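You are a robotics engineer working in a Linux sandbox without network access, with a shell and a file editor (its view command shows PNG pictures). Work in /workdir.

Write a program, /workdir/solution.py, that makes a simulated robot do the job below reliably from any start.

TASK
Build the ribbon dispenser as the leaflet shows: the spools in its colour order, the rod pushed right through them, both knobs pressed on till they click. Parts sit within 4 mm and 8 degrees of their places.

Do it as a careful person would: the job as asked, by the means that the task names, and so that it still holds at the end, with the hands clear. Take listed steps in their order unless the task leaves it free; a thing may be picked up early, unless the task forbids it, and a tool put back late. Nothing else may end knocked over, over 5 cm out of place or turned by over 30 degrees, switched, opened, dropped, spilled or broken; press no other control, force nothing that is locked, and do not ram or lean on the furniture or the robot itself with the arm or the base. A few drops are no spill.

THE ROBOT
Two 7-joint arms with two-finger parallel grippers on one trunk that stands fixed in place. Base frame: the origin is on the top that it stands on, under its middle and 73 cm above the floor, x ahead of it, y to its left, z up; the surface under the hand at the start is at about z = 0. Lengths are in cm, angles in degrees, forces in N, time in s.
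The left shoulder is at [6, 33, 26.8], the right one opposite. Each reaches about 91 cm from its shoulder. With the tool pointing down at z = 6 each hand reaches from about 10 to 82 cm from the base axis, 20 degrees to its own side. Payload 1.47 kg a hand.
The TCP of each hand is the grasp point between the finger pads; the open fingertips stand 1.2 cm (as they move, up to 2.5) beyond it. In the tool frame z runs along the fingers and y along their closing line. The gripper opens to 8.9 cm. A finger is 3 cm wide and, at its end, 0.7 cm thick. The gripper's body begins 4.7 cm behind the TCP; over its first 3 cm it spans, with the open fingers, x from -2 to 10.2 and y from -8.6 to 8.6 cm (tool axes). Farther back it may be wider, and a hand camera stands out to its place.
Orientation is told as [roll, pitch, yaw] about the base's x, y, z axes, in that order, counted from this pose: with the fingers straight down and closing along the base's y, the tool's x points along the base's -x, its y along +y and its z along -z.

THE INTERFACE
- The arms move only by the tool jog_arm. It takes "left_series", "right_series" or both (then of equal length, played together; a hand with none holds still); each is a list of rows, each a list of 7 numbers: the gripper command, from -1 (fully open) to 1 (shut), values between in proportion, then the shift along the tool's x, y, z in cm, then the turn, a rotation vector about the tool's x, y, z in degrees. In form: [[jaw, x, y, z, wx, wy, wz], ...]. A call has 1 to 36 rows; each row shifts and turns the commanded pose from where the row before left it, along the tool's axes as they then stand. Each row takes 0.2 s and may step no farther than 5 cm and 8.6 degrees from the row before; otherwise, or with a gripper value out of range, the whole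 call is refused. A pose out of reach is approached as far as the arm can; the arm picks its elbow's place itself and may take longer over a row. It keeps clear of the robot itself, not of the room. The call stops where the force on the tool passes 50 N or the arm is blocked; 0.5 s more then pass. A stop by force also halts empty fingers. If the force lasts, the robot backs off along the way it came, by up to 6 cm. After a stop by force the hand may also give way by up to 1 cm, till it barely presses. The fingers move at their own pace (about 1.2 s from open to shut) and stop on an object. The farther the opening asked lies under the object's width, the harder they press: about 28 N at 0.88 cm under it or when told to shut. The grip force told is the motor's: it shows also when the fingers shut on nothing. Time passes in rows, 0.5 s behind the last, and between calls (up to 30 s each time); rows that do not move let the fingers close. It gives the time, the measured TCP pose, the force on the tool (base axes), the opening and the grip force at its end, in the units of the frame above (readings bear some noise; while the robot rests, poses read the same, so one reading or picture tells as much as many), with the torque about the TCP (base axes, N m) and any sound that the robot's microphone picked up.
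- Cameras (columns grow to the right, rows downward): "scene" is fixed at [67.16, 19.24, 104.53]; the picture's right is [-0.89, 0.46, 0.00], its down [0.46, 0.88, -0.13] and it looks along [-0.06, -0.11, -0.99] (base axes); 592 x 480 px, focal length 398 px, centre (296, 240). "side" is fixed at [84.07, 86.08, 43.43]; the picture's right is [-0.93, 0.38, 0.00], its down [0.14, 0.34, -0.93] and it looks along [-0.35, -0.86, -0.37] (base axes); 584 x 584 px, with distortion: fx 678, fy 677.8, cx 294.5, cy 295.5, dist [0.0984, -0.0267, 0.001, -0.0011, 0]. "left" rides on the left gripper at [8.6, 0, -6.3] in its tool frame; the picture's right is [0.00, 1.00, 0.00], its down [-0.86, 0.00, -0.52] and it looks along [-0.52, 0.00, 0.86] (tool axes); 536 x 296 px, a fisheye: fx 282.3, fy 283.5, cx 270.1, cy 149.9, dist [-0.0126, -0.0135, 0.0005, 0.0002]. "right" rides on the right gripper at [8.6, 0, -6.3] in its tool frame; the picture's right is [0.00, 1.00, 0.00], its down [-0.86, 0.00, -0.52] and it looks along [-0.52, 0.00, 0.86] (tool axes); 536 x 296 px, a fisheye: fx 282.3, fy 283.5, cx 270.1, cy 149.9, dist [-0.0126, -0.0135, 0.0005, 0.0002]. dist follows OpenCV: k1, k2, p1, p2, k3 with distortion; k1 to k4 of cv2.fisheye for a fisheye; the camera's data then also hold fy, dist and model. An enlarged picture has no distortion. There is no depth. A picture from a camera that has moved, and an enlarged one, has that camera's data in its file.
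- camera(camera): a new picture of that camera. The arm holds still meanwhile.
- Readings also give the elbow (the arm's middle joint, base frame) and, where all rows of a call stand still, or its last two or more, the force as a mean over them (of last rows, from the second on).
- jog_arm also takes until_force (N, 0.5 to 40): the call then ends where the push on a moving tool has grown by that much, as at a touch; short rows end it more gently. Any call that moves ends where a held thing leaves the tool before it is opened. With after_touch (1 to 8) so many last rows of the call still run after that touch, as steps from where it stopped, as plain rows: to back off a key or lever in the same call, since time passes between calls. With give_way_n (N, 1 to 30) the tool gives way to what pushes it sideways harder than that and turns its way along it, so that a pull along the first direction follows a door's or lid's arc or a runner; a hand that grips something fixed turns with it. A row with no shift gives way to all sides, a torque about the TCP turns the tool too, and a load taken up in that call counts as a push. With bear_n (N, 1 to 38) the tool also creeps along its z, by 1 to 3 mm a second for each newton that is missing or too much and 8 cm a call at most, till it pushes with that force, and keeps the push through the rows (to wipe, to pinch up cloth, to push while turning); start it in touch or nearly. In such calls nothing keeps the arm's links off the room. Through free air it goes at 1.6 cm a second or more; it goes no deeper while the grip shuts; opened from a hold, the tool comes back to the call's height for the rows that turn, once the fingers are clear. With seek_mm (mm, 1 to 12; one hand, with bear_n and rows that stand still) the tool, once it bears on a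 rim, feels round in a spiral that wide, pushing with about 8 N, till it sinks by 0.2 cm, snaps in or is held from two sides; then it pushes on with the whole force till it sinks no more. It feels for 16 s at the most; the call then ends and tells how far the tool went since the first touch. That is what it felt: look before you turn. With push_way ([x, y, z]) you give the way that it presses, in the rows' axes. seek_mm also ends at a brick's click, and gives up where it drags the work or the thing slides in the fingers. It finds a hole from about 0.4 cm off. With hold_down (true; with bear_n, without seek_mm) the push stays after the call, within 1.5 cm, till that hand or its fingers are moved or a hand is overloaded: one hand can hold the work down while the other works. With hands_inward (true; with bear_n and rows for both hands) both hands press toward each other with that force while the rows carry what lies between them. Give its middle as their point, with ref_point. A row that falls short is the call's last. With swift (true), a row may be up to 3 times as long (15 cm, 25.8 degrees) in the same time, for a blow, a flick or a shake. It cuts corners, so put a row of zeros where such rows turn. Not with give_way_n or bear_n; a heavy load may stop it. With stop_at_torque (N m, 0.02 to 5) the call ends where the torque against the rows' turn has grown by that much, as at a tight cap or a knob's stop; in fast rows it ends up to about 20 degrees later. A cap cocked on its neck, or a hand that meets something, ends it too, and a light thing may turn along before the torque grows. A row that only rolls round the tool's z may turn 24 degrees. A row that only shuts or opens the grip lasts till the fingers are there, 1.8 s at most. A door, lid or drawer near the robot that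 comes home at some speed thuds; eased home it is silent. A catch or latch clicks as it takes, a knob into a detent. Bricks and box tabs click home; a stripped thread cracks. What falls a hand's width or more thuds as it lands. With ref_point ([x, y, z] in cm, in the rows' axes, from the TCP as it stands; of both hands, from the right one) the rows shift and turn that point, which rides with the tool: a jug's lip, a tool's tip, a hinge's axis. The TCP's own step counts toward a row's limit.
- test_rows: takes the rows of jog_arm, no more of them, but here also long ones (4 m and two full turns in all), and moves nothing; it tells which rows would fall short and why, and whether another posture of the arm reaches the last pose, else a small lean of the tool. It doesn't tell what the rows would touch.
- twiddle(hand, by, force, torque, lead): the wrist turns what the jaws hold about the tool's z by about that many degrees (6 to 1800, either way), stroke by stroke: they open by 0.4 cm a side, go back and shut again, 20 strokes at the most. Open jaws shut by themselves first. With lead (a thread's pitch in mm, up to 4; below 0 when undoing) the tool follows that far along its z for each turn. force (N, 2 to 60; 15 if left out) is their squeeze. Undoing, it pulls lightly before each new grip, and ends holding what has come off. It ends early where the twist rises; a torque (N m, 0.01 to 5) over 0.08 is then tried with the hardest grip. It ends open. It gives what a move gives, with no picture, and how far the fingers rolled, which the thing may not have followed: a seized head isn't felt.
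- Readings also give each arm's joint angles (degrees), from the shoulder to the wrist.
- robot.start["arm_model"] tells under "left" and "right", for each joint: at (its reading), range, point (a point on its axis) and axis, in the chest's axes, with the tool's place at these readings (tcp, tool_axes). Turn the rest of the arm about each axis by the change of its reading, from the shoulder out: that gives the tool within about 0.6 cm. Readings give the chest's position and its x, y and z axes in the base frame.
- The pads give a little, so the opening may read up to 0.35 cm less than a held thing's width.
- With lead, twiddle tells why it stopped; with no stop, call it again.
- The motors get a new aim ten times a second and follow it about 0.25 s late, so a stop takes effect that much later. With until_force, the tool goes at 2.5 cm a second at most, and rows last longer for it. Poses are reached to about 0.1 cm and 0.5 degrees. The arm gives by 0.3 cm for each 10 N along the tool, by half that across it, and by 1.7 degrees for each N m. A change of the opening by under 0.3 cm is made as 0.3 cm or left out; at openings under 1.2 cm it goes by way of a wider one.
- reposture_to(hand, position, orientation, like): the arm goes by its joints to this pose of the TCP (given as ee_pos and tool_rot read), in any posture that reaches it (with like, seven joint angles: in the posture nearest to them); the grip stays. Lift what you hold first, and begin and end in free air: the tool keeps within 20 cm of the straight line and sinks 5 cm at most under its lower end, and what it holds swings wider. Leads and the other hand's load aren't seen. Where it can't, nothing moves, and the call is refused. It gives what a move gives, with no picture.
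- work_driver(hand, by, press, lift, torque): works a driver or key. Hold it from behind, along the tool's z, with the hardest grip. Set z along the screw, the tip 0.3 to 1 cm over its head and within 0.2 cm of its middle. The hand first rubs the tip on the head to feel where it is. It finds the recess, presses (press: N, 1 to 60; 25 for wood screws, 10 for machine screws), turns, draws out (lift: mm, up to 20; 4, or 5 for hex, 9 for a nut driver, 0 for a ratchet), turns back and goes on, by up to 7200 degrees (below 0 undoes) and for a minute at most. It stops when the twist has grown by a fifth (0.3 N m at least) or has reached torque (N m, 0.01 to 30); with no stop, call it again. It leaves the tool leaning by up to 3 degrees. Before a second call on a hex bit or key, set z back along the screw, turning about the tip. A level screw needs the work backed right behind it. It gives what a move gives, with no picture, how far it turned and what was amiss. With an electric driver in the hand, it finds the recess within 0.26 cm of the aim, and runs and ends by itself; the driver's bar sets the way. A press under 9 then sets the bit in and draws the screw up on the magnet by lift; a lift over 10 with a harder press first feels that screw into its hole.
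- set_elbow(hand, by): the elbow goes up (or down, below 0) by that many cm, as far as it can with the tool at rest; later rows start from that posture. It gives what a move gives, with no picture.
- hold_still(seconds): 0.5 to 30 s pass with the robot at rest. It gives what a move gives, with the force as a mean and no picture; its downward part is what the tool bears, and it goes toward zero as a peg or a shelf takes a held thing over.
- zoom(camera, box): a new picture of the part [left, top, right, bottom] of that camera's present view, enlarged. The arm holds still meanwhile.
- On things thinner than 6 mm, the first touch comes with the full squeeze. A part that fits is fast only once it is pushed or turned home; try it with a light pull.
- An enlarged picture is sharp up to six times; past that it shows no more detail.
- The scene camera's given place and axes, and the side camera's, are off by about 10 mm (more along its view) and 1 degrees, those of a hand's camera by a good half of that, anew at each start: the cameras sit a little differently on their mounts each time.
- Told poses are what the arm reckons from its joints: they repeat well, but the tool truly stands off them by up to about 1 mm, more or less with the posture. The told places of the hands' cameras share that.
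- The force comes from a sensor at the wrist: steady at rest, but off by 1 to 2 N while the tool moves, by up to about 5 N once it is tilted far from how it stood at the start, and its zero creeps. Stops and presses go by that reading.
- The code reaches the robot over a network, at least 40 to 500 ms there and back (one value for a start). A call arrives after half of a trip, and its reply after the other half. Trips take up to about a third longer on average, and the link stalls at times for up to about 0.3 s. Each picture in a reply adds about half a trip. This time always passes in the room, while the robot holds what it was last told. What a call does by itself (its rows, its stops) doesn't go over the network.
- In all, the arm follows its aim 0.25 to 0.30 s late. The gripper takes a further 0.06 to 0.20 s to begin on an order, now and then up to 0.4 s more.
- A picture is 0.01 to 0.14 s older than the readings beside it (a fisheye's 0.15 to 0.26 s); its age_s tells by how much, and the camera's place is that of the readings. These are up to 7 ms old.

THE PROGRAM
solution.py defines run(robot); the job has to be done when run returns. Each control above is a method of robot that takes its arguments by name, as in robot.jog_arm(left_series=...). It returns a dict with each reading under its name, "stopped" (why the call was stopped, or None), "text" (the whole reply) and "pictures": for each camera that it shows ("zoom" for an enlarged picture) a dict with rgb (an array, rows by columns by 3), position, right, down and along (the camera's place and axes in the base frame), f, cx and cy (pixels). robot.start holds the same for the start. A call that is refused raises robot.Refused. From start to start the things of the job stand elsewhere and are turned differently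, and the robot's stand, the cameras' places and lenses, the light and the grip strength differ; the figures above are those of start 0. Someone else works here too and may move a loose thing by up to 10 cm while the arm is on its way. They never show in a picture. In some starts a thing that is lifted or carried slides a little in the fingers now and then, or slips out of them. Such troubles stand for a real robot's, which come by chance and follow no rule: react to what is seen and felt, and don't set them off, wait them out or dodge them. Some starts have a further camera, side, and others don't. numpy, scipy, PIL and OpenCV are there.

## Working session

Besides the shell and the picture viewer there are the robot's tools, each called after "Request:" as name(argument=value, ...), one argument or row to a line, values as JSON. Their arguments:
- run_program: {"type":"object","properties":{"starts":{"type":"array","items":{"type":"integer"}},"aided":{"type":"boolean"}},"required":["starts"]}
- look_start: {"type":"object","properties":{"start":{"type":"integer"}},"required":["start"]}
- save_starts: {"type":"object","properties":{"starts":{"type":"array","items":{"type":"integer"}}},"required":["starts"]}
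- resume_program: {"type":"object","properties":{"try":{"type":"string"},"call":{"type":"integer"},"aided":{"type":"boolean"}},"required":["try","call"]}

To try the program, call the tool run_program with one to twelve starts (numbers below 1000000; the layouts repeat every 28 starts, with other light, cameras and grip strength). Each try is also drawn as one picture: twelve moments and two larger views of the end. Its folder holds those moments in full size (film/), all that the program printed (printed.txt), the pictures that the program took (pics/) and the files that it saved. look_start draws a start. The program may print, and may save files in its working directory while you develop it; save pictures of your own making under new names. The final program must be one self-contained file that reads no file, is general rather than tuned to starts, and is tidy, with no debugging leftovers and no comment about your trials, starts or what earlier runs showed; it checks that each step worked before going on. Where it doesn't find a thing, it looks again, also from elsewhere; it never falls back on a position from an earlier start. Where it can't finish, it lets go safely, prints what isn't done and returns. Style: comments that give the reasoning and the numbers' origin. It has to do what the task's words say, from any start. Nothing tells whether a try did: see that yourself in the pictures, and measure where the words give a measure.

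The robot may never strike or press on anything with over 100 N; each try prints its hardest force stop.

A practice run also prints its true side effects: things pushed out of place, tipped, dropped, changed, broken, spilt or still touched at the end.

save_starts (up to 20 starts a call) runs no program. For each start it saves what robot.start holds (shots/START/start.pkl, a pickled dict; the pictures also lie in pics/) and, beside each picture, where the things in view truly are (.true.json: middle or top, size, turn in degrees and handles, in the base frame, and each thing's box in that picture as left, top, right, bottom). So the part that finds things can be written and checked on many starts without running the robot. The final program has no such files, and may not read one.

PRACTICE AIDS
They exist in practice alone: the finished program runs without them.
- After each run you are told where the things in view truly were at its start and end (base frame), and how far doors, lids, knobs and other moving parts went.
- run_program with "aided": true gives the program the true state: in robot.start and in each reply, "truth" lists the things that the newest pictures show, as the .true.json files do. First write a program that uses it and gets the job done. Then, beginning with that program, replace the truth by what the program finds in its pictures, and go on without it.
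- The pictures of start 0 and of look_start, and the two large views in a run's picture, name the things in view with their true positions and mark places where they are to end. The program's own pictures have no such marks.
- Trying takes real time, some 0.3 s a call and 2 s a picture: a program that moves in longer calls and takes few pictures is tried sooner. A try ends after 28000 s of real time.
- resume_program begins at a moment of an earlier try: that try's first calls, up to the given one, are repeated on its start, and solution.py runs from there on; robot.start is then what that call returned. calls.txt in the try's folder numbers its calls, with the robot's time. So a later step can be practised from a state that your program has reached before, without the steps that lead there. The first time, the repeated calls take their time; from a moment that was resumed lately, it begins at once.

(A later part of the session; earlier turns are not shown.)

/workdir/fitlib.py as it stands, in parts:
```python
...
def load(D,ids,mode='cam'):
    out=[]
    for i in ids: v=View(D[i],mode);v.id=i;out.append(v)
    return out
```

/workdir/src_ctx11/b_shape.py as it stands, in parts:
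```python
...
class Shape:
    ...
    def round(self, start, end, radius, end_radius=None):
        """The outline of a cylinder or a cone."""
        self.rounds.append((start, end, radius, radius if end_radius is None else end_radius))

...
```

```bash
cd /workdir && cat src/i_job.py | sed -n 1,330p
```

```text
# --------------------------------------------------------------------------------------------------
# Building
# --------------------------------------------------------------------------------------------------

# Where to aim, in units of what a chamfer takes up: twice straight at the place, then at two rings round it.
AIMS = [(0, 0)] * 2 + [(radius * np.cos(angle), radius * np.sin(angle)) for radius, first in ((1, 90), (2, 0))
                       for angle in np.radians(first + np.array([0, 180, 60, 240, 120, 300]))]
FIRM_TOUCH = 9    # N: slides a part down a chamfer
CLICK_FORCE = 42  # N: push fits take up to about 35 N; the arm stops itself at 50
PLAY = 0.35       # cm: as far beside its seat a part may be seen; the task allows 0.4
ROD_CLEAR = ROD_LENGTH + 1.8  # with the handle this far out, the tip is in plain sight and clear of the base


class Builder(Finder):
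    def __init__(self, robot):
        super().__init__(robot)
        self.leaflet_home = None  # where it is to go back to, if it had to make way

    # ---- Choosing a grasp

    def plan(self, part, start, goal):
        """The hand, the grasp, and the tool's poses for taking the part and for setting it at the goal; or None."""
        def options(hand, frame, grasp):
            tools = [frame @ grasp.tool for frame in part.alike(frame)]
            return [(angle_between(tool[:3, 2], -Z), hand.lean_and_roll(tool)[1], tool) for tool in tools
                    if tool[2, 2] < -0.5 and hand.reaches(tool)]

        def usable(hand, tool, width):
            if id(tool) not in checked:
                checked[id(tool)] = (
                    self.room(tool, width, part) > 0.1 and self.arm_fits(hand, tool)
                    and all(self.arm_fits(hand, shift(z=up) @ tool @ shift(z=-back)) for up, back in ((5, 0), (0, 5)))
                    and self.way_in(tool, width + 0.6, part) and self.route(hand, tool @ shift(z=-5)))
            return checked[id(tool)]

        plans, checked = [], {}
        far_end = apply(goal, ROD_LENGTH * Y) if part.kind is RODS else start[:3, 3]
        open_side = self.base.frame[:3, :3] @ part.open_side
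        to_seat = np.allclose(goal, self.base.frame @ part.seat)
        for hand, grasp in itertools.product(self.hands, part.kind.grasps):
            # Best are the nearer hand, upright fingers, a wrist far from its stops and a camera with a free view.
            cost = grasp.cost + np.linalg.norm(far_end - hand.shoulder) / 10
            plans += [(cost + (lean0 + lean1) / 10 + abs(roll1 - roll0) / 120 + (max(abs(roll0), abs(roll1)) / 150) ** 4
                       - 0.7 * place[:3, 0] @ open_side, hand, grasp, pick, place)
                      for (lean0, roll0, pick), (lean1, roll1, place)
                      in itertools.product(options(hand, start, grasp), options(hand, goal, grasp))]
        for cost, hand, grasp, pick, place in sorted(plans, key=lambda plan: plan[0]):
            # Leaning over the spools, the camera would see neither a plate's tenon nor its slot.
            blind = part.kind is PLATES and to_seat and place[:3, 2] @ open_side > 0.4 and place[:3, 0] @ open_side < 0
            if not blind and usable(hand, place, grasp.width) and usable(hand, pick, grasp.width):
                log('plan', part.name, hand.side, cost, hand.lean_and_roll(pick), hand.lean_and_roll(place), len(plans), len(checked))
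                return hand, grasp, pick, place
        return None

    def way_in(self, tool, opening, part):
        """Whether the fingers, opened that far, get to the part without touching anything else."""
        return all(self.room(tool @ shift(z=-back), opening, part) > 0.1 for back in (0, 1.5, 3, 5))

    def tool_for(self, hand, part, goal, near):
        """The tool's pose, near the given one, that brings the held part to the goal."""
        return part.nearest_alike(goal, near @ hand.load.frame) @ inverse(hand.load.frame)

    # ---- Close looks

    def measure(self, hand, part, doubt):
        """The part's exact place, from just over it. One view tells depth poorly: doubt is that of its known height."""
        skin = apply(part.frame, part.shape.skin)
        view = hand.look(surroundings(skin[np.linalg.norm((skin - hand.tool[:3, 3])[:, :2], axis=1) < 11], 0.7))
        fit = best_fit(part.shape, [part.frame], grid(spread(1, 0.1), spread(1, 0.1), spread(doubt, 0.2)), [view],
                       (0.5, 0.5, doubt, 0.3, 0.3, 3), self.things(part), blur=0.08, pivot=pose(part.point))
        log('measure', part.name, fit.quality, fit.point, difference(part.frame, fit.frame))
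        if fit.quality < (PLAINLY_SEEN if part.kind is BARS else SEEN):
            raise Mishap(f"the {part.name} isn't where it should be")
        part.frame = fit.frame

    def measure_load(self, hand):
        """How the held part sits. Between the flat pads it can only slide, or turn about their closing line.

        One view hardly tells a shift along the line of sight. So the plainest account is taken that no other clearly
        betters: the part sits as it was taken, or it has slid along the fingers, or it has slid some other way.
        """
        load, round_the_pads = hand.load, grid((-1, 5), (-3, 3), (0, 5))
        view = hand.look(apply(hand.tool, np.vstack([apply(load.frame, load.shape.skin), round_the_pads])))
        held, pivot = hand.tool @ load.frame, hand.tool @ shift(z=1.5)
        tilt = 0.01 if load.shape is ROD else 24  # the gleam on the rod would feign a tilt
        reach, least = (4, PLAINLY_SEEN) if load.shape is BAR else (1.5, SEEN)
        slack = np.array([0.3, 0.08, 0.3, 0.3, tilt / 8, 0.3])
        frames = [pivot @ turn(Y, angle) @ inverse(pivot) @ held for angle in spread(tilt, 2)]
        fit = Fit(load.shape, held, [view], slack * (1, 1, 0.01, 1, 1, 1), self.things(), 0.15, pivot)
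        log(' load', fit.quality, difference(pivot, fit.frame @ inverse(held) @ pivot), hand.width)
        for sideways, inward in ((0.01, 0), (reach, 1.5)):
            if not inward or fit.quality < least + 0.1:
                along = spread(1.5 + inward, 0.1) - inward  # a knock may drive it far in; farther out it would fall
                offsets = grid(spread(sideways, 0.1), [0], along) @ hand.tool[:3, :3].T
                slid = best_fit(load.shape, frames, offsets, [view], slack * (sideways, 1, 1, 1, 1, 1), self.things(),
                                blur=0.08, pivot=pivot)
                if slid.quality > fit.quality + 0.08:
                    log(' slid', slid.quality, difference(pivot, slid.frame @ inverse(held) @ pivot))
                    fit = slid
        if fit.quality < least or not hand.holding:
            raise Mishap("the held part isn't seen between the fingers")
        load.frame = inverse(hand.tool) @ fit.frame
        return view

    def measure_base(self, hand, views, mark, doubt=0.02):
        """The base has play in its cleats and the mat may creep: its place anew, and its heading, in doubt by so much.

        The mark is what is looked for: the base itself, or a part that sits on it without play.
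        """
        screens = self.things(mark) + ([Thing(hand.load.shape, hand.tool @ hand.load.frame)] if hand.load else [])
        slack, pivot = (0.05, 0.05, 1e-4, 1e-4, 1e-4, doubt), pose(hand.tool[:3, 3])
        guess = hand.base @ inverse(self.base.frame) @ mark.frame
        fit = Fit(mark.shape, guess, views, slack, screens, 0.07, pivot)
        frames = [pivot @ turn(Z, spin) @ inverse(pivot) @ guess for spin in spread(2 * doubt, 0.25)]
        moved = best_fit(mark.shape, frames, grid(spread(0.6, 0.04), spread(0.6, 0.04), [0]), views, slack, screens,
                         blur=0.03, pivot=pivot)
        log(' base', fit.quality, fit.count, difference(guess, fit.frame)[[0, 1, 5]], moved.quality, difference(guess, moved.frame)[[0, 1, 5]])
        if moved.quality > fit.quality + max(0.03, 12 / (fit.count + 1)):  # a dozen points may agree by chance
            fit = moved
        if fit.quality > SEEN:
            self.move_base(fit.frame @ inverse(guess))
        elif fit.quality < 0.2 and fit.count > 80:
            raise Mishap("the base isn't where it was")

    # ---- Taking and setting down

    def pick(self, hand, part, grasp, tool):
        hand.opening = opening = grasp.width + (1.2 if self.way_in(tool, grasp.width + 1.2, part) else 0.6)
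        self.travel(hand, tool @ shift(z=-5), then=tool)
        before = part.frame
        self.measure(hand, part, 0.02)
        tool = part.nearest_alike(part.frame, before) @ inverse(before) @ tool
        stopped = (hand.feel(tool @ shift(z=-4), tool @ shift(z=-0.6), force=6, step=0.5)
                   or hand.feel(tool, force=6, step=0.2))
        log(' at', stopped, difference(tool, hand.tool), hand.force)
        if apart(hand.tool, tool)[0] > 0.4:
            raise Mishap(f"the fingers met something on the way to the {part.name}")
        if stopped:  # on the mat
            hand.move(shift(z=0.15) @ hand.tool)
        hand.set_opening(grasp.width - 1.0)
        log(' grip', hand.width, hand.force)
        if not -0.4 < hand.width - grasp.width < 0.2:  # the pads give
            hand.set_opening(opening)
            raise Mishap(f"the fingers missed the {part.name}")
        hand.load, part.frame = Thing(part.shape, inverse(hand.tool) @ part.frame), None

    def lift(self, hand, part):
        if hand.feel(shift(z=2.5) @ hand.aim, force=FIRM_TOUCH + 3, step=0.5):
            self.let_go(hand, part)
            raise Mishap(f"the {part.name} is stuck")

    def lower(self, hand, part, seat, place):
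        """Sets the held part into its pocket or on to its pins: by sight, and then by feel."""
        def height():
            return part.off(hand.tool @ hand.load.frame, hand.base @ seat)[1]

        up, lever = shift(z=part.kind.hover), part.shape.bounds.half.max()
        # Once the bar is on, it hides the base near the pins and serves as the mark instead.
        mark = next((other for other in self.parts if other.kind is BARS and other.done), self.base)
        place = self.tool_for(hand, part, hand.base @ seat, place)
        self.travel(hand, shift(z=1.5) @ up @ place, then=place)
        for x, y in AIMS:
            if hand.feel(up @ place, force=6, step=0.4):  # it has slid down in the fingers
                hand.move(shift(z=0.7) @ hand.tool)
            self.measure_base(hand, [self.measure_load(hand), hand.look()], mark)
            goal = hand.base @ shift(0.13 * x, 0.13 * y) @ seat @ turn(Z, 0.5 * x * np.sign(y))
            place = self.tool_for(hand, part, goal, place)
            hand.settle(up @ place, lever)
            log(' hover', difference(up @ place, hand.tool))
            touched = hand.feel(shift(z=-0.3 - part.kind.hover) @ hand.aim, force=LIGHT_TOUCH, step=0.15)
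            log(' down', touched, height(), difference(place, hand.tool), hand.force)
            if height() > 0.2:
                hand.press(FIRM_TOUCH, floor=place[2, 3] + 0.2)
                self.measure_load(hand)
                log(' pressed', height())
            elif not touched:
                self.measure_load(hand)
            if height() < part.kind.caught:
                return
        raise Mishap(f"the {part.name} doesn't go in")

    def fingers_over(self, hand, point, yaw, opening):
        """Brings the fingertips over the point, closing across this heading; gives the tool's pose for touching it."""
        tools = [pose(point + fingertip(opening) * Z) @ turn(Z, yaw + side) @ FINGERS_DOWN for side in (0, 180)]
        tool = min(filter(hand.reaches, tools), key=lambda tool: abs(hand.lean_and_roll(tool)[1]), default=tools[0])
        hand.opening = opening
        self.travel(hand, shift(z=2.5) @ tool)
        hand.set_opening(opening)
        return tool

    def let_go(self, hand, part):
        part.frame, hand.load = hand.tool @ hand.load.frame, None
        hand.set_opening(hand.width + 0.65)
        hand.move(hand.tool @ shift(z=-5), step=1.0)

    # ---- The rod

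    def strung(self, frame):
        """The spools and plates that a rod in this pose passes through."""
        return [part for part in self.parts if part.kind in (SPOOLS, PLATES) and part.frame is not None
                and Thing(ROD, frame).distance(part.point[None]) < 1.2]

    def point_rod(self, hand, tip):
        """Notes that the held rod, turned about its handle's middle, points at this place."""
        handle = hand.load.frame @ shift(y=1.2)
        hand.load.frame = handle @ swing(-Y, apply(inverse(hand.tool @ handle), tip)) @ shift(y=-1.2)

    def sight_tip(self, hand, rod):
        """The rod's tip is out of its own hand's sight, so the other hand looks how it stands to the first hole.

        The rod may have tipped in the fingers, as far as down to the mat. Gives how far the tip was from its aim.
        """
        helper, plate = next(other for other in self.hands if other is not hand), self.parts[self.parts.index(rod) - 1]
        held = helper.base @ inverse(hand.base) @ hand.tool @ hand.load.frame
        tip = held @ shift(y=-ROD_LENGTH)
        views = [helper.look(apply(tip, grid((-2, 2), (-3.5, 2), (-3.5, 2.5))))
                 for yaws, pitches in (((30, 15, 45, 150), (20, 5)), ((100, 80, 120, 150), (0, -15)))
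                 if self.go_and_see(helper, apply(tip, -0.6 * Y), self.yaws(*yaws), pitches, 19, alone=False)]
        self.park(helper)
        if len(views) < 2:
            return 0
        hole = best_fit(PLATE, [helper.base @ plate.seat], grid(*[spread(0.3, 0.06)] * 3), views,
                        (0.1, 0.1, 0.1, 0.3, 0.3, 0.3), self.things(plate), blur=0.05)
        seen = best_fit(ROD_TIP, [held @ turn(X, tilt) @ shift(y=-ROD_LENGTH) for tilt in spread(8, 2)],
                        grid(spread(1, 0.1), spread(0.5, 0.1), spread(0.5, 0.1)) @ tip[:3, :3].T, views,
                        (0.2, 0.2, 0.2, 0.1, 0.1, 0.1), self.things(), blur=0.06, tries=5)
        log(' tip', hole.quality, difference(helper.base @ plate.seat, hole.frame)[:3], seen.quality, difference(tip, seen.frame)[:3])
        for k, view in enumerate(views): save_view(view, [hole, seen], f'tip{self.robot.n}_{k}')
        if min(hole.quality, seen.quality) < SEEN:
            raise Mishap("the rod's tip isn't seen before the first hole")
        self.point_rod(hand, (hand.base @ plate.seat)[:3, 3] + seen.point - hole.point)
        return apart(seen.frame, tip)[0]

    def thread(self, hand, rod, place):
        """Pushes the rod through the row, a hand's width at a time, till its handle meets the plate.

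        It goes in without force. Where it doesn't, it is drawn right out and aimed anew.
        """
        def ends():
            """The handle and the tip, from the mouth of the first hole: y is outward along the axis."""
            return apply(inverse(hand.base @ rod.seat) @ hand.tool @ hand.load.frame, [0 * Y, -ROD_LENGTH * Y])

        def tool(out, x=0, z=0):
            """With the handle on the axis and that far out, and the tip that far aside."""
            goal = hand.base @ rod.seat @ shift(y=out) @ swing(-Y, np.array([x, -ROD_LENGTH, z]))
            return self.tool_for(hand, rod, goal, place)

        if not self.strung(hand.tool @ hand.load.frame):
            self.lift(hand, rod)
            self.travel(hand, tool(ROD_CLEAR + 1))
            hand.move(tool(ROD_CLEAR), step=0.3)
        for misses, aim in enumerate(0.2 * np.array(AIMS[:6])):
            blocked = False
            while not blocked and ends()[0][1] > 1.2:
                if ends()[0][1] > 4:  # nearer, the plate hides the handle
                    self.measure_load(hand)
                tip = ends()[1]
                if tip[1] > 0:
                    for _ in range(3):  # a large correction is checked once it is made
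                        hand.settle(tool(ROD_CLEAR), 10)
                        if self.sight_tip(hand, rod) < 0.8:
                            break
                elif tip[2] < -0.2:  # the holes bear it up
                    self.point_rod(hand, apply(hand.base @ rod.seat, (*tip[:2], -0.2)))
                out = ends()[0][1]
                blocked = hand.feel(tool(out, *aim), tool(max(out - 8, 0.8), *aim),
                                    force=LIGHT_TOUCH + misses / 2, step=0.2)
                log(' push', blocked, ends().round(2).tolist(), hand.force)
            if ends()[0][1] <= 1.2:  # the tip is out of the far plate
                hand.feel(tool(-0.25, *aim), force=LIGHT_TOUCH, step=0.06)
                log(' push', 'end', ends().round(2).tolist(), hand.force)
            if ends()[0][1] < 0.2:
                return
            self.unthread(hand)
        raise Mishap("the rod doesn't go through")

    def unthread(self, hand):
        """Draws the held rod back along itself, out of all that it passes through."""
        rod = hand.tool @ hand.load.frame
        if parts := self.strung(rod):
            way = ROD_CLEAR + max(apply(inverse(rod), part.point)[1] + part.shape.bounds.half[1] for part in parts)
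            end = pose(way * rod[:3, 1]) @ hand.aim
            # Where it binds in a hole, a steady pull would drag the mat along; short tugs gain a mm or two each.
            while all(hand.feel(end, force=LIGHT_TOUCH + 2, step=0.5) for _ in range(10)):
                before, way = way, apart(hand.tool, end)[0]
                if way > before - 0.5:
                    raise Mishap("the rod is stuck")

    # ---- A fallen leaflet that overhangs the work

    def make_way(self):
        """Slides it a hand's width, down the middle of the ways that are free. False if that is no remedy."""
        if self.leaflet_home is not None or not fallen(self.leaflet[0].frame):
            return False
        skin = np.vstack([apply(thing.frame, thing.shape.skin) for thing in self.leaflet])
        others = [*self.things(*self.leaflet), Thing(UNCHARTED, self.base.frame),
                  *[Thing(part.shape, self.base.frame @ part.seat) for part in self.parts]]
        ways = [way for way in (turn(Z, yaw)[:3, 0] for yaw in range(0, 360, 10))
                if all(other.distance(skin + step * way) > other.distance(skin, upto=0.8) - 0.3
                       for step in range(1, 10) for other in others)]
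        if ways:
            board, way = self.leaflet[0].frame, unit(sum(ways))
            self.leaflet_home = pose(3 * way) @ board  # short of what it lay against, and within the 5 cm allowed
            self.slide_leaflet(pose(9 * way) @ board)
        return bool(ways)

    def slide_leaflet(self, goal):
        """With the fingers astride its ridge and bearing on it lightly, till it is seen at the goal.

        It may slew on the way, so it is led by the end that is near the work.
        """
        for _ in range(6):
            board = self.leaflet[0].frame
            yaw, way = heading(board[:3, 1]), (goal - board)[:3, 3] * (1, 1, 0)
            log('slide', way, yaw)
            if np.linalg.norm(way) < 1.2:
                return
            ridge = apply(board @ LEAFLET_TO_FOOT, [-12 * Y, 12 * Y])
            spot = ridge[np.linalg.norm(ridge - self.base.point, axis=1).argmin()]
            hand, middle = self.nearest_hand(spot), pose(board[:3, 3])
            tool = self.fingers_over(hand, spot, yaw, opening=2.0)
            hand.feel(shift(z=-3.5) @ tool, force=LIGHT_TOUCH)
            log(' ridge', hand.tool[:3, 3] - tool[:3, 3], hand.force)
            end = pose(way) @ middle @ turn(Z, heading(goal[:3, 1]) - yaw) @ inverse(middle) @ hand.aim
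            hand.jog([*np.zeros((8, 6)), *hand.steps_to([end], 0.4)], bear_n=6)  # the push builds up in the still rows
            log(' slid', hand.tool[:3, 3] - tool[:3, 3], hand.force)
            self.set_leaflet(shift(*(hand.tool - tool)[:2, 3]) @ board)
            hand.set_opening(5.0)
            hand.move(shift(z=5) @ hand.tool, step=1.0)
            next(self.surveys())
```

View /workdir/runs/052_start8427/film.png

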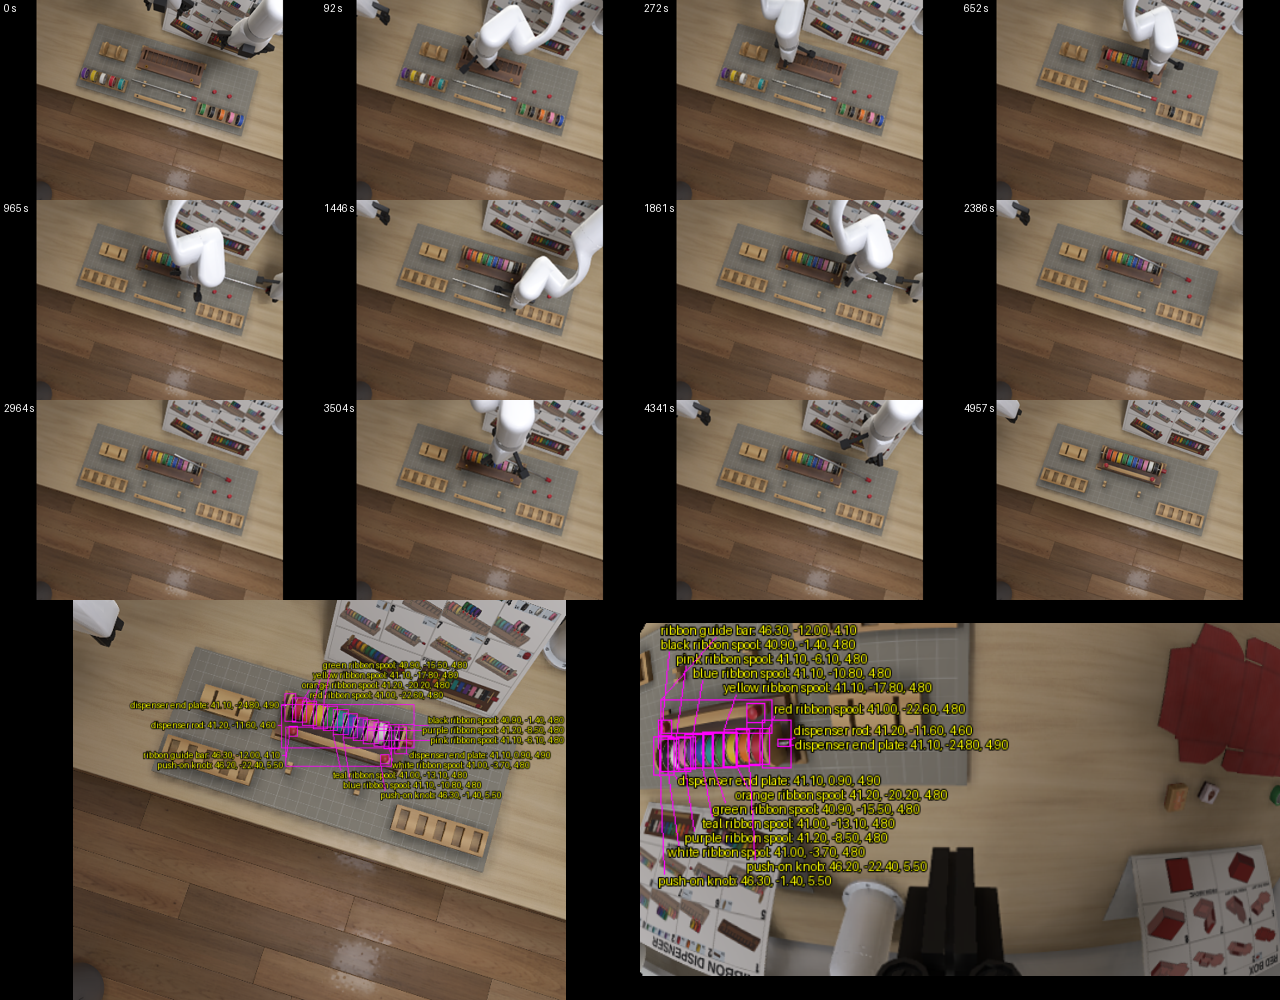

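```bash
cd /workdir && sed -n 330,584p src/i_job.py
```

```text
            next(self.surveys())
        raise Mishap("the leaflet doesn't slide as it should")

    # ---- One part from its place to its seat

    def carry(self, part):
        lock = {SPOOLS: RODS, PLATES: RODS, BARS: KNOBS}.get(part.kind)
        if any(other.done and other.kind is lock for other in self.parts):
            raise Lost(f"the {part.name} sits askew and is locked in")
        seat, (hand, grasp, tool, place) = self.next_move(part)
        self.pick(hand, part, grasp, tool)
        if part.kind is RODS and seat is part.seat:
            self.thread(hand, part, place)
            self.let_go(hand, part)
        else:
            self.lift(hand, part)
            self.lower(hand, part, seat, place)
            self.let_go(hand, part)
            part.frame = part.nearest_alike(hand.base @ seat, part.frame)
            self.measure(hand, part, part.kind.caught)

    def next_move(self, part):
        """To its seat or, where no grasp serves both places, to a free place from which it can be taken further."""
        if part.kind is BARS and abs(part.frame[2, 0]) > 0.9:
            self.tip_over(part)
            raise Mishap(f"the {part.name} lay on its narrow side")
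        base, homes = self.base.frame, self.free_homes(part)
        for place in [part.seat, *homes]:
            if plan := self.plan(part, part.frame, base @ place):
                return place, plan
        for place in self.open_places(part) if self.plan(part, part.frame, part.frame) else ():
            plan = self.plan(part, part.frame, base @ place)
            if plan and any(self.plan(part, base @ place, base @ further) for further in [part.seat, *homes]):
                return place, plan
        if any(other.home is not None and apart(base @ other.home, part.frame)[0] < 0.5 for other in self.parts):
            if not self.make_way():
                raise Lost(f"the {part.name} or its place is out of reach")
            return self.next_move(part)
        self.shove(part)
        raise Mishap(f"no grasp for the {part.name} where it lay")

    def drag(self, spot, yaw, way):
        """Shut fingers bear lightly on the spot and take it along."""
        hand = self.nearest_hand(spot)
        tool = self.fingers_over(hand, spot, yaw, opening=0)
        hand.feel(shift(z=-0.5) @ tool, force=LIGHT_TOUCH - 1, step=0.15)
        log(' on top', hand.tool[2, 3] - tool[2, 3], hand.force)
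        tool = shift(z=-0.15) @ hand.tool  # for a push of 4 N
        hand.feel(tool, pose(way) @ tool, force=FIRM_TOUCH, step=0.2)
        log(' dragged', hand.tool[:3, 3] - tool[:3, 3], way, hand.force)

    def tip_over(self, bar):
        """No grasp turns the bar about its length; so it is rolled on to its broad side under the fingertips.

        They bear on the leading half of its top alone. Covering all of it, they would hold it upright.
        """
        skin = apply(bar.frame, BAR.skin) + 0.3 * Z
        way = max((side * unit(bar.frame[:3, 2] * (1, 1, 0)) for side in (-1, 1)),
                  key=lambda way: min(thing.distance(skin + 1.6 * way) for thing in self.things(bar)))
        self.drag(bar.point + 0.8 * (Z + way), heading(bar.frame[:3, 1]), 1.4 * way)

    def shove(self, part):
        """Brings a part that lies too near something out into the open.

        It is pushed from behind. With no room there, or if it is long and would only pivot, it is dragged by its top.
        """
        def rooms(points):
            return np.array([thing.distance(points + 0.3 * Z, 3) for thing in self.things(part)])

        def free(start, push):
            return all(hand.reaches(tool) and self.room(tool, 0, part) > 0.1 and self.arm_fits(hand, tool)
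                       for tool in (pose(offset) @ start for offset in np.linspace(0, push, 9)))

        hand, skin = self.nearest_hand(part.point), apply(part.frame, part.shape.skin)
        near = skin[np.linalg.norm(skin - part.point, axis=1) < 3.7]  # of a long part, the stretch where it is held
        middle, least = (skin.min(0) + skin.max(0)) / 2, np.minimum(rooms(skin), 0) - 0.15
        yaws = [*self.yaws(*range(0, 360, 15)), heading(part.frame[:3, 1]), heading(-part.frame[:3, 1])]
        lengths, leans = ((2, 4, 8, 12), ()) if part.kind in (RODS, BARS) else ((4, 8, 12), (0, 30))
        pushes = [length * turn(Z, yaw)[:3, 0] for length in lengths for yaw in yaws]
        pushes = [push for push in pushes
                  if all((rooms(skin + offset) > least).all() for offset in np.linspace(0, push, 13)[1:])]
        pushes.sort(key=lambda push: rooms(near + push).min(), reverse=True)
        outward = unit(np.cross(middle - hand.shoulder, Z))  # leaning about this, the fingers reach farther
        for lean, push, aside, roll in itertools.product(leans, pushes, (0, -1.2, 1.2), (90, -90)):
            behind = turn(Z, heading(push)) @ shift(((skin - middle) @ unit(push)).min() - 1.5, aside) @ turn(Z, roll)
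            start = (pose(middle + behind[:3, 3]) @ turn(outward, lean)
                     @ pose((fingertip(0) - 0.05) * Z, behind[:3, :3]) @ FINGERS_DOWN)
            if free(start, push):
                hand.opening = 0
                self.travel(hand, shift(z=5) @ start, then=start)
                hand.set_opening(0)
                hand.feel(start, pose(push) @ start, force=LIGHT_TOUCH + 1)
                return
        top = near[near[:, 2] > near[:, 2].max() - 0.1].mean(0)
        for push, roll in itertools.product(pushes, (0, 180, 45, -45, 135, -135, 90, -90)):
            if free(pose(top + fingertip(0) * Z) @ turn(Z, heading(push) + roll) @ FINGERS_DOWN, push):
                return self.drag(top, heading(push) + roll, push)

    def free_homes(self, part):
        """Where parts of its kind lay at first and none lies now."""
        kin = [other for other in self.parts if other.kind is part.kind]
        taken = [other.point for other in kin if other.frame is not None]
        return [other.home for other in sorted(kin, key=lambda other: other is not part) if other.home is not None
                and all(np.linalg.norm((self.base.frame @ other.home)[:3, 3] - point) > 1.5 for point in taken)][:3]

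    def open_places(self, part):
        """A dozen ways for it to lie on the most open spot of the mat."""
        spots = grid(range(0, 18, 2), range(-30, 31, 2), [-BASE_HEIGHT])
        room = np.min([thing.distances(apply(self.base.frame, spots)) for thing in self.things(part)], axis=0)
        return [pose(spots[room.argmax()]) @ rest for rest in part.kind.rests[::len(part.kind.rests) // 13 + 1]]

    def caught(self, part):
        """Whether it stands in its seat, though perhaps not all the way down."""
        beside, over = part.off(part.frame, self.base.frame @ part.seat)
        log(' off', part.name, beside, over)
        return beside < PLAY and over < part.kind.caught + 0.1

    def press_home(self, part, force):
        """With shut fingers on its top; their height tells whether it is down."""
        hand = self.nearest_hand(part.point)
        top = apply(hand.base @ part.seat, part.shape.painted.mean(0) * (1, 1, 0)
                    + (part.shape.bounds.centre + part.shape.bounds.half) * Z)
        tool = self.fingers_over(hand, top, heading(hand.base[:3, 0]), opening=0)
        hand.feel(shift(z=-0.5) @ tool, force=LIGHT_TOUCH, step=0.2)
        log(' top', hand.tool[2, 3] - tool[2, 3], hand.force)
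        if hand.tool[2, 3] < tool[2, 3] + part.kind.caught + 0.1:
            hand.press(force, floor=tool[2, 3] - 0.5)
        over = hand.tool[2, 3] - tool[2, 3]
        log(' top', over, hand.clicks)
        hand.move(shift(z=4) @ tool, step=1.0)
        if abs(over) > 0.3:
            raise Mishap(f"the {part.name} isn't home")

    def install(self, part, sure=True):
        clicks = sum(hand.clicks for hand in self.hands)
        for attempt in range(7):
            log('==', part.name, attempt, 'call', self.robot.n, 't', self.robot.t)
            try:
                if not sure or part.frame is None:
                    self.locate(part)
                    if part.kind is RODS and not self.strung(part.frame):  # it may have knocked a part askew
                        self.mend(self.parts[:self.parts.index(part)])
                if not self.caught(part):
                    self.carry(part)
                if not self.caught(part):
                    raise Mishap(f"the {part.name} isn't in its place yet")
                if part.kind is KNOBS:
                    self.press_home(part, CLICK_FORCE)
                    if sum(hand.clicks for hand in self.hands) == clicks:
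                        self.press_home(part, CLICK_FORCE + 3)
                elif part.kind is BARS or part.off(part.frame, self.base.frame @ part.seat)[1] > 0.25:
                    self.press_home(part, FIRM_TOUCH + 3 * attempt)
                part.frame, part.done = self.base.frame @ part.seat, True
                return
            except (Mishap, self.robot.Refused) as mishap:
                log('MISHAP', mishap, self.robot.n)
                print(f"{part.name}: {mishap}")
                self.free_hands(part)
                sure = False
        raise Lost(f"the {part.name} can't be put in its place")

    def put_back(self, hand, part):
        for place in self.free_homes(part) + self.open_places(part):
            tool = self.tool_for(hand, part, hand.base @ place, hand.tool)
            if hand.reaches(tool) and self.arm_fits(hand, tool) and self.room(tool, hand.width + 0.6) > 0.1:
                return self.lower(hand, part, place, tool)

    def free_hands(self, part):
        """After a mishap: sets down what is still held, and rises out of the work."""
        for hand in self.hands:
            with contextlib.suppress(Mishap, self.robot.Refused):
                if hand.load and hand.holding:
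                    if part.kind is RODS:
                        self.unthread(hand)
                    self.lift(hand, part)
                    self.put_back(hand, part)
            with contextlib.suppress(Mishap, self.robot.Refused):
                if hand.load and hand.holding:
                    hand.feel(shift(z=-hand.tool[2, 3]) @ hand.tool, force=LIGHT_TOUCH)
            with contextlib.suppress(Mishap, self.robot.Refused):
                if hand.load:
                    self.let_go(hand, part)
                elif hand not in self.away:
                    hand.move(hand.tool @ shift(z=-4), step=1.0)

    # ---- The whole job

    def inspect(self, parts):
        """Looks along the base, takes its pose anew, and gives those of the parts that aren't seen in their seats."""
        hand, views = self.nearest_hand(apply(self.base.frame, ROD_LENGTH * Y)), []
        for y, yaw in ((-9, -35), (0, 0), (9, 35)):
            spot = apply(hand.base, (2, y, 1))
            if self.go_and_see(hand, spot, self.yaws(yaw, 0, -70, -110), (0, -20), 22):
                views.append(hand.look(apply(hand.base, grid((-4, 7), (y - 7, y + 7), [1]))))
        self.measure_base(hand, views, self.base, doubt=0.5)
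        doubtful = []
        for part in parts:
            goal, slack, screens = hand.base @ part.seat, (0.2, 0.2, 0.2, 1, 1, 1), self.things(part)
            offsets = grid(spread(0.3, 0.1), spread(1.5 if part.kind is RODS else 0.3, 0.1), spread(0.3, 0.1))
            fit = max(Fit(part.shape, goal, views, slack, screens),
                      best_fit(part.shape, [goal], offsets @ goal[:3, :3].T, views, slack, screens, blur=0.08, tries=1),
                      key=lambda fit: fit.quality)
            log(' inspect', part.name, fit.quality, fit.count, part.off(fit.frame, goal))
            if fit.quality < SEEN or max(part.off(fit.frame, goal)) > PLAY:
                doubtful.append(part)
        return doubtful

    def mend(self, parts):
        """Puts those of the parts in anew that aren't in their seats."""
        try:
            doubtful = self.inspect(parts)
        except (Mishap, self.robot.Refused) as mishap:
            print(f"Looking again: {mishap}")
            next(self.surveys())
            doubtful = self.inspect(parts)
        for part in doubtful:
            part.done = False
            self.install(part, sure=False)

    def build(self):
        """In the leaflet's order, with a look at the work before the rod, after it, and at the end."""
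        rod = next(index for index, part in enumerate(self.parts) if part.kind is RODS)
        for stage in (self.parts[:rod], [self.parts[rod]], self.parts):
            for part in stage:
                if not part.done:
                    self.install(part)
            self.mend(stage)

    def tidy_up(self):
        chores = [functools.partial(self.park, hand) for hand in self.hands]
        if self.leaflet_home is not None:
            chores.insert(0, functools.partial(self.slide_leaflet, self.leaflet_home))
        for chore in chores:
            try:
                chore()
            except (Lost, Mishap, self.robot.Refused) as trouble:
                print(f"Not tidied up: {trouble}")


def run(robot):
    robot = Spy(robot)
    builder = Builder(robot)
    try:
        try:
            builder.take_stock()
        except (Mishap, robot.Refused) as mishap:
            print(f"Looking again: {mishap}")
            builder.take_stock()
        builder.build()
    except (Lost, Mishap, robot.Refused) as trouble:
        print(f"Stopped: {trouble}")
    builder.tidy_up()
    left = [part.name for part in builder.parts if not part.done] if builder.parts else ["all of it"]
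    print(f"Not done: {', '.join(left)}." if left else "The dispenser is built.")
    log('END', robot.n, robot.t, [h.clicks for h in builder.hands])
```

```bash
cd /workdir && head -c 600 runs/052_start8427/calls.txt; echo; grep -n -i -E "thud|left the tool|stopp|leant" runs/052_start8427/calls.txt | head -30; ls runs/052_start8427/film; ls runs/052_start8427/pics | sed -n '300,340p' | tr '\n' ' '; cat pic.py | head -40
```

```text
1 0.2 s camera
2 0.8 s camera
3 3.9 s jog_arm
4 6.6 s jog_arm
5 9.1 s jog_arm
6 12.0 s jog_arm
7 14.8 s jog_arm
8 16.9 s jog_arm
9 17.3 s camera
10 17.9 s zoom
11 18.6 s zoom
12 19.2 s zoom
13 19.8 s zoom
14 20.5 s zoom
15 21.1 s zoom
16 21.7 s zoom
17 22.3 s zoom
18 22.9 s zoom
19 28.3 s jog_arm
20 31.8 s jog_arm
21 34.3 s jog_arm
22 35.7 s hold_still
23 36.2 s camera
24 38.9 s jog_arm
25 40.0 s jog_arm
26 41.2 s jog_arm
27 42.4 s jog_arm
28 43.8 s hold_still
29 44.2 s zoom
30 46.2 s jog_arm
31 47.6 s jog_arm
32 48.9 s jog_arm
33 50.3 s jog_arm
34 51.7 s jog_arm
35 53.3 s reposture_to
36 54.6
00_0s.png
01_92s.png
02_272s.png
03_652s.png
04_965s.png
05_1446s.png
06_1861s.png
07_2386s.png
08_2964s.png
09_3504s.png
10_4341s.png
11_4957s.png
1627_zoom.png 1632_zoom.json 1632_zoom.png 1637_scene.json 1637_scene.png 1638_zoom.json 1638_zoom.png 1639_zoom.json 1639_zoom.png 1640_zoom.json 1640_zoom.png 1641_zoom.json 1641_zoom.png 1642_zoom.json 1642_zoom.png 1643_zoom.json 1643_zoom.png 1644_zoom.json 1644_zoom.png 1645_zoom.json 1645_zoom.png 1646_zoom.json 1646_zoom.png 1651_zoom.json 1651_zoom.png 1655_zoom.json 1655_zoom.png 1659_zoom.json 1659_zoom.png 1664_zoom.json 1664_zoom.png 1668_zoom.json 1668_zoom.png 1673_zoom.json 1673_zoom.png 1678_zoom.json 1678_zoom.png 167_zoom.json 167_zoom.png 1682_zoom.json 1682_zoom.png # pic.py DIR CALL ->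 picture file of that call
import sys,glob
def pic(d,call):
    n=sum(1 for l in open(d+'/calls.txt') if l.split()[0].isdigit() and int(l.split()[0])<=call and l.split()[3] in('zoom','camera'))
    fs=sorted((f for f in glob.glob(d+'/pics/*.png') if not f.split('/')[-1].startswith('000_')),key=lambda f:int(f.split('/')[-1].split('_')[0]))
    return fs[n-1]
if __name__=='__main__': print(*[pic(sys.argv[1],int(c)) for c in sys.argv[2:]])
```

```bash
cd /workdir && cat > sheet.py <<'E'
# sheet.py DIR T0 T1 OUT [skip scene mosaics] -> contact sheet of hand pictures between these times
import sys,glob,json
from PIL import Image,ImageDraw
d,t0,t1,out=sys.argv[1],float(sys.argv[2]),float(sys.argv[3]),sys.argv[4]
calls=[l.split() for l in open(d+'/calls.txt') if l.split()[0].isdigit()]
shots=[(int(c[0]),float(c[1])) for c in calls if c[3] in('zoom','camera')]
fs=sorted((f for f in glob.glob(d+'/pics/*.png') if not f.split('/')[-1].startswith('000_')),key=lambda f:int(f.split('/')[-1].split('_')[0]))
sel=[]
for (n,t),f in zip(shots,fs):
    if t0<=t<=t1:
        j=json.load(open(f[:-4]+'.json'))
        p=j.get('position')
        if p is None or p[2]>80: continue
        sel.append((n,t,f,p))
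print(len(sel))
W,H,C=256,200,6
im=Image.new('RGB',(W*C,H*((len(sel)+C-1)//C)))
for k,(n,t,f,p) in enumerate(sel):
    a=Image.open(f).convert('RGB'); a.thumbnail((W,H)); im.paste(a,(k%C*W,k//C*H))
    ImageDraw.Draw(im).text((k%C*W+2,k//C*H+2),f'#{n} {t:.0f}s {[round(v) for v in p]}',fill='yellow')
im.save(out)
E
python3 sheet.py runs/052_start8427 760 1250 /tmp/s1.png
```

```text
39
```

View /tmp/s1.png

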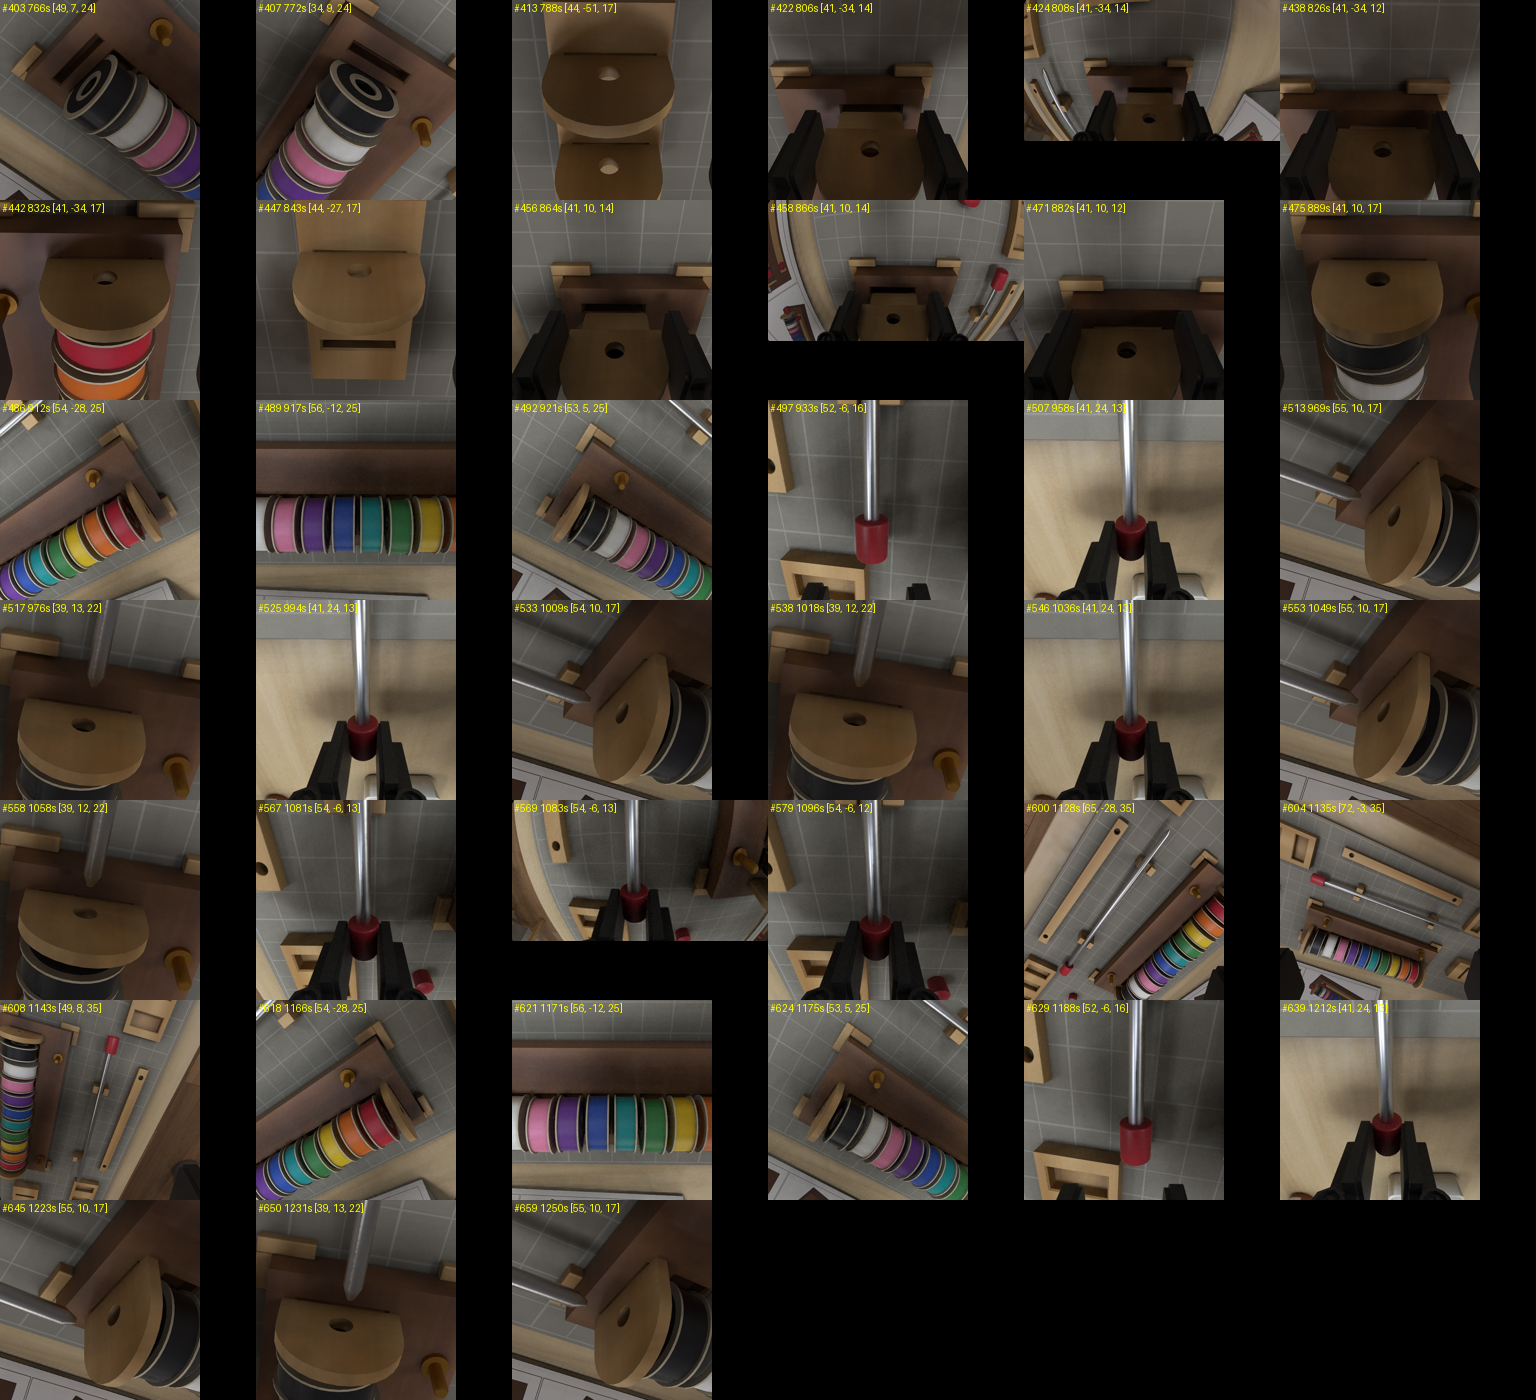

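```bash
cd /workdir && python3 sheet.py runs/052_start8427 1700 2300 /tmp/s2.png
```

```text
62
```

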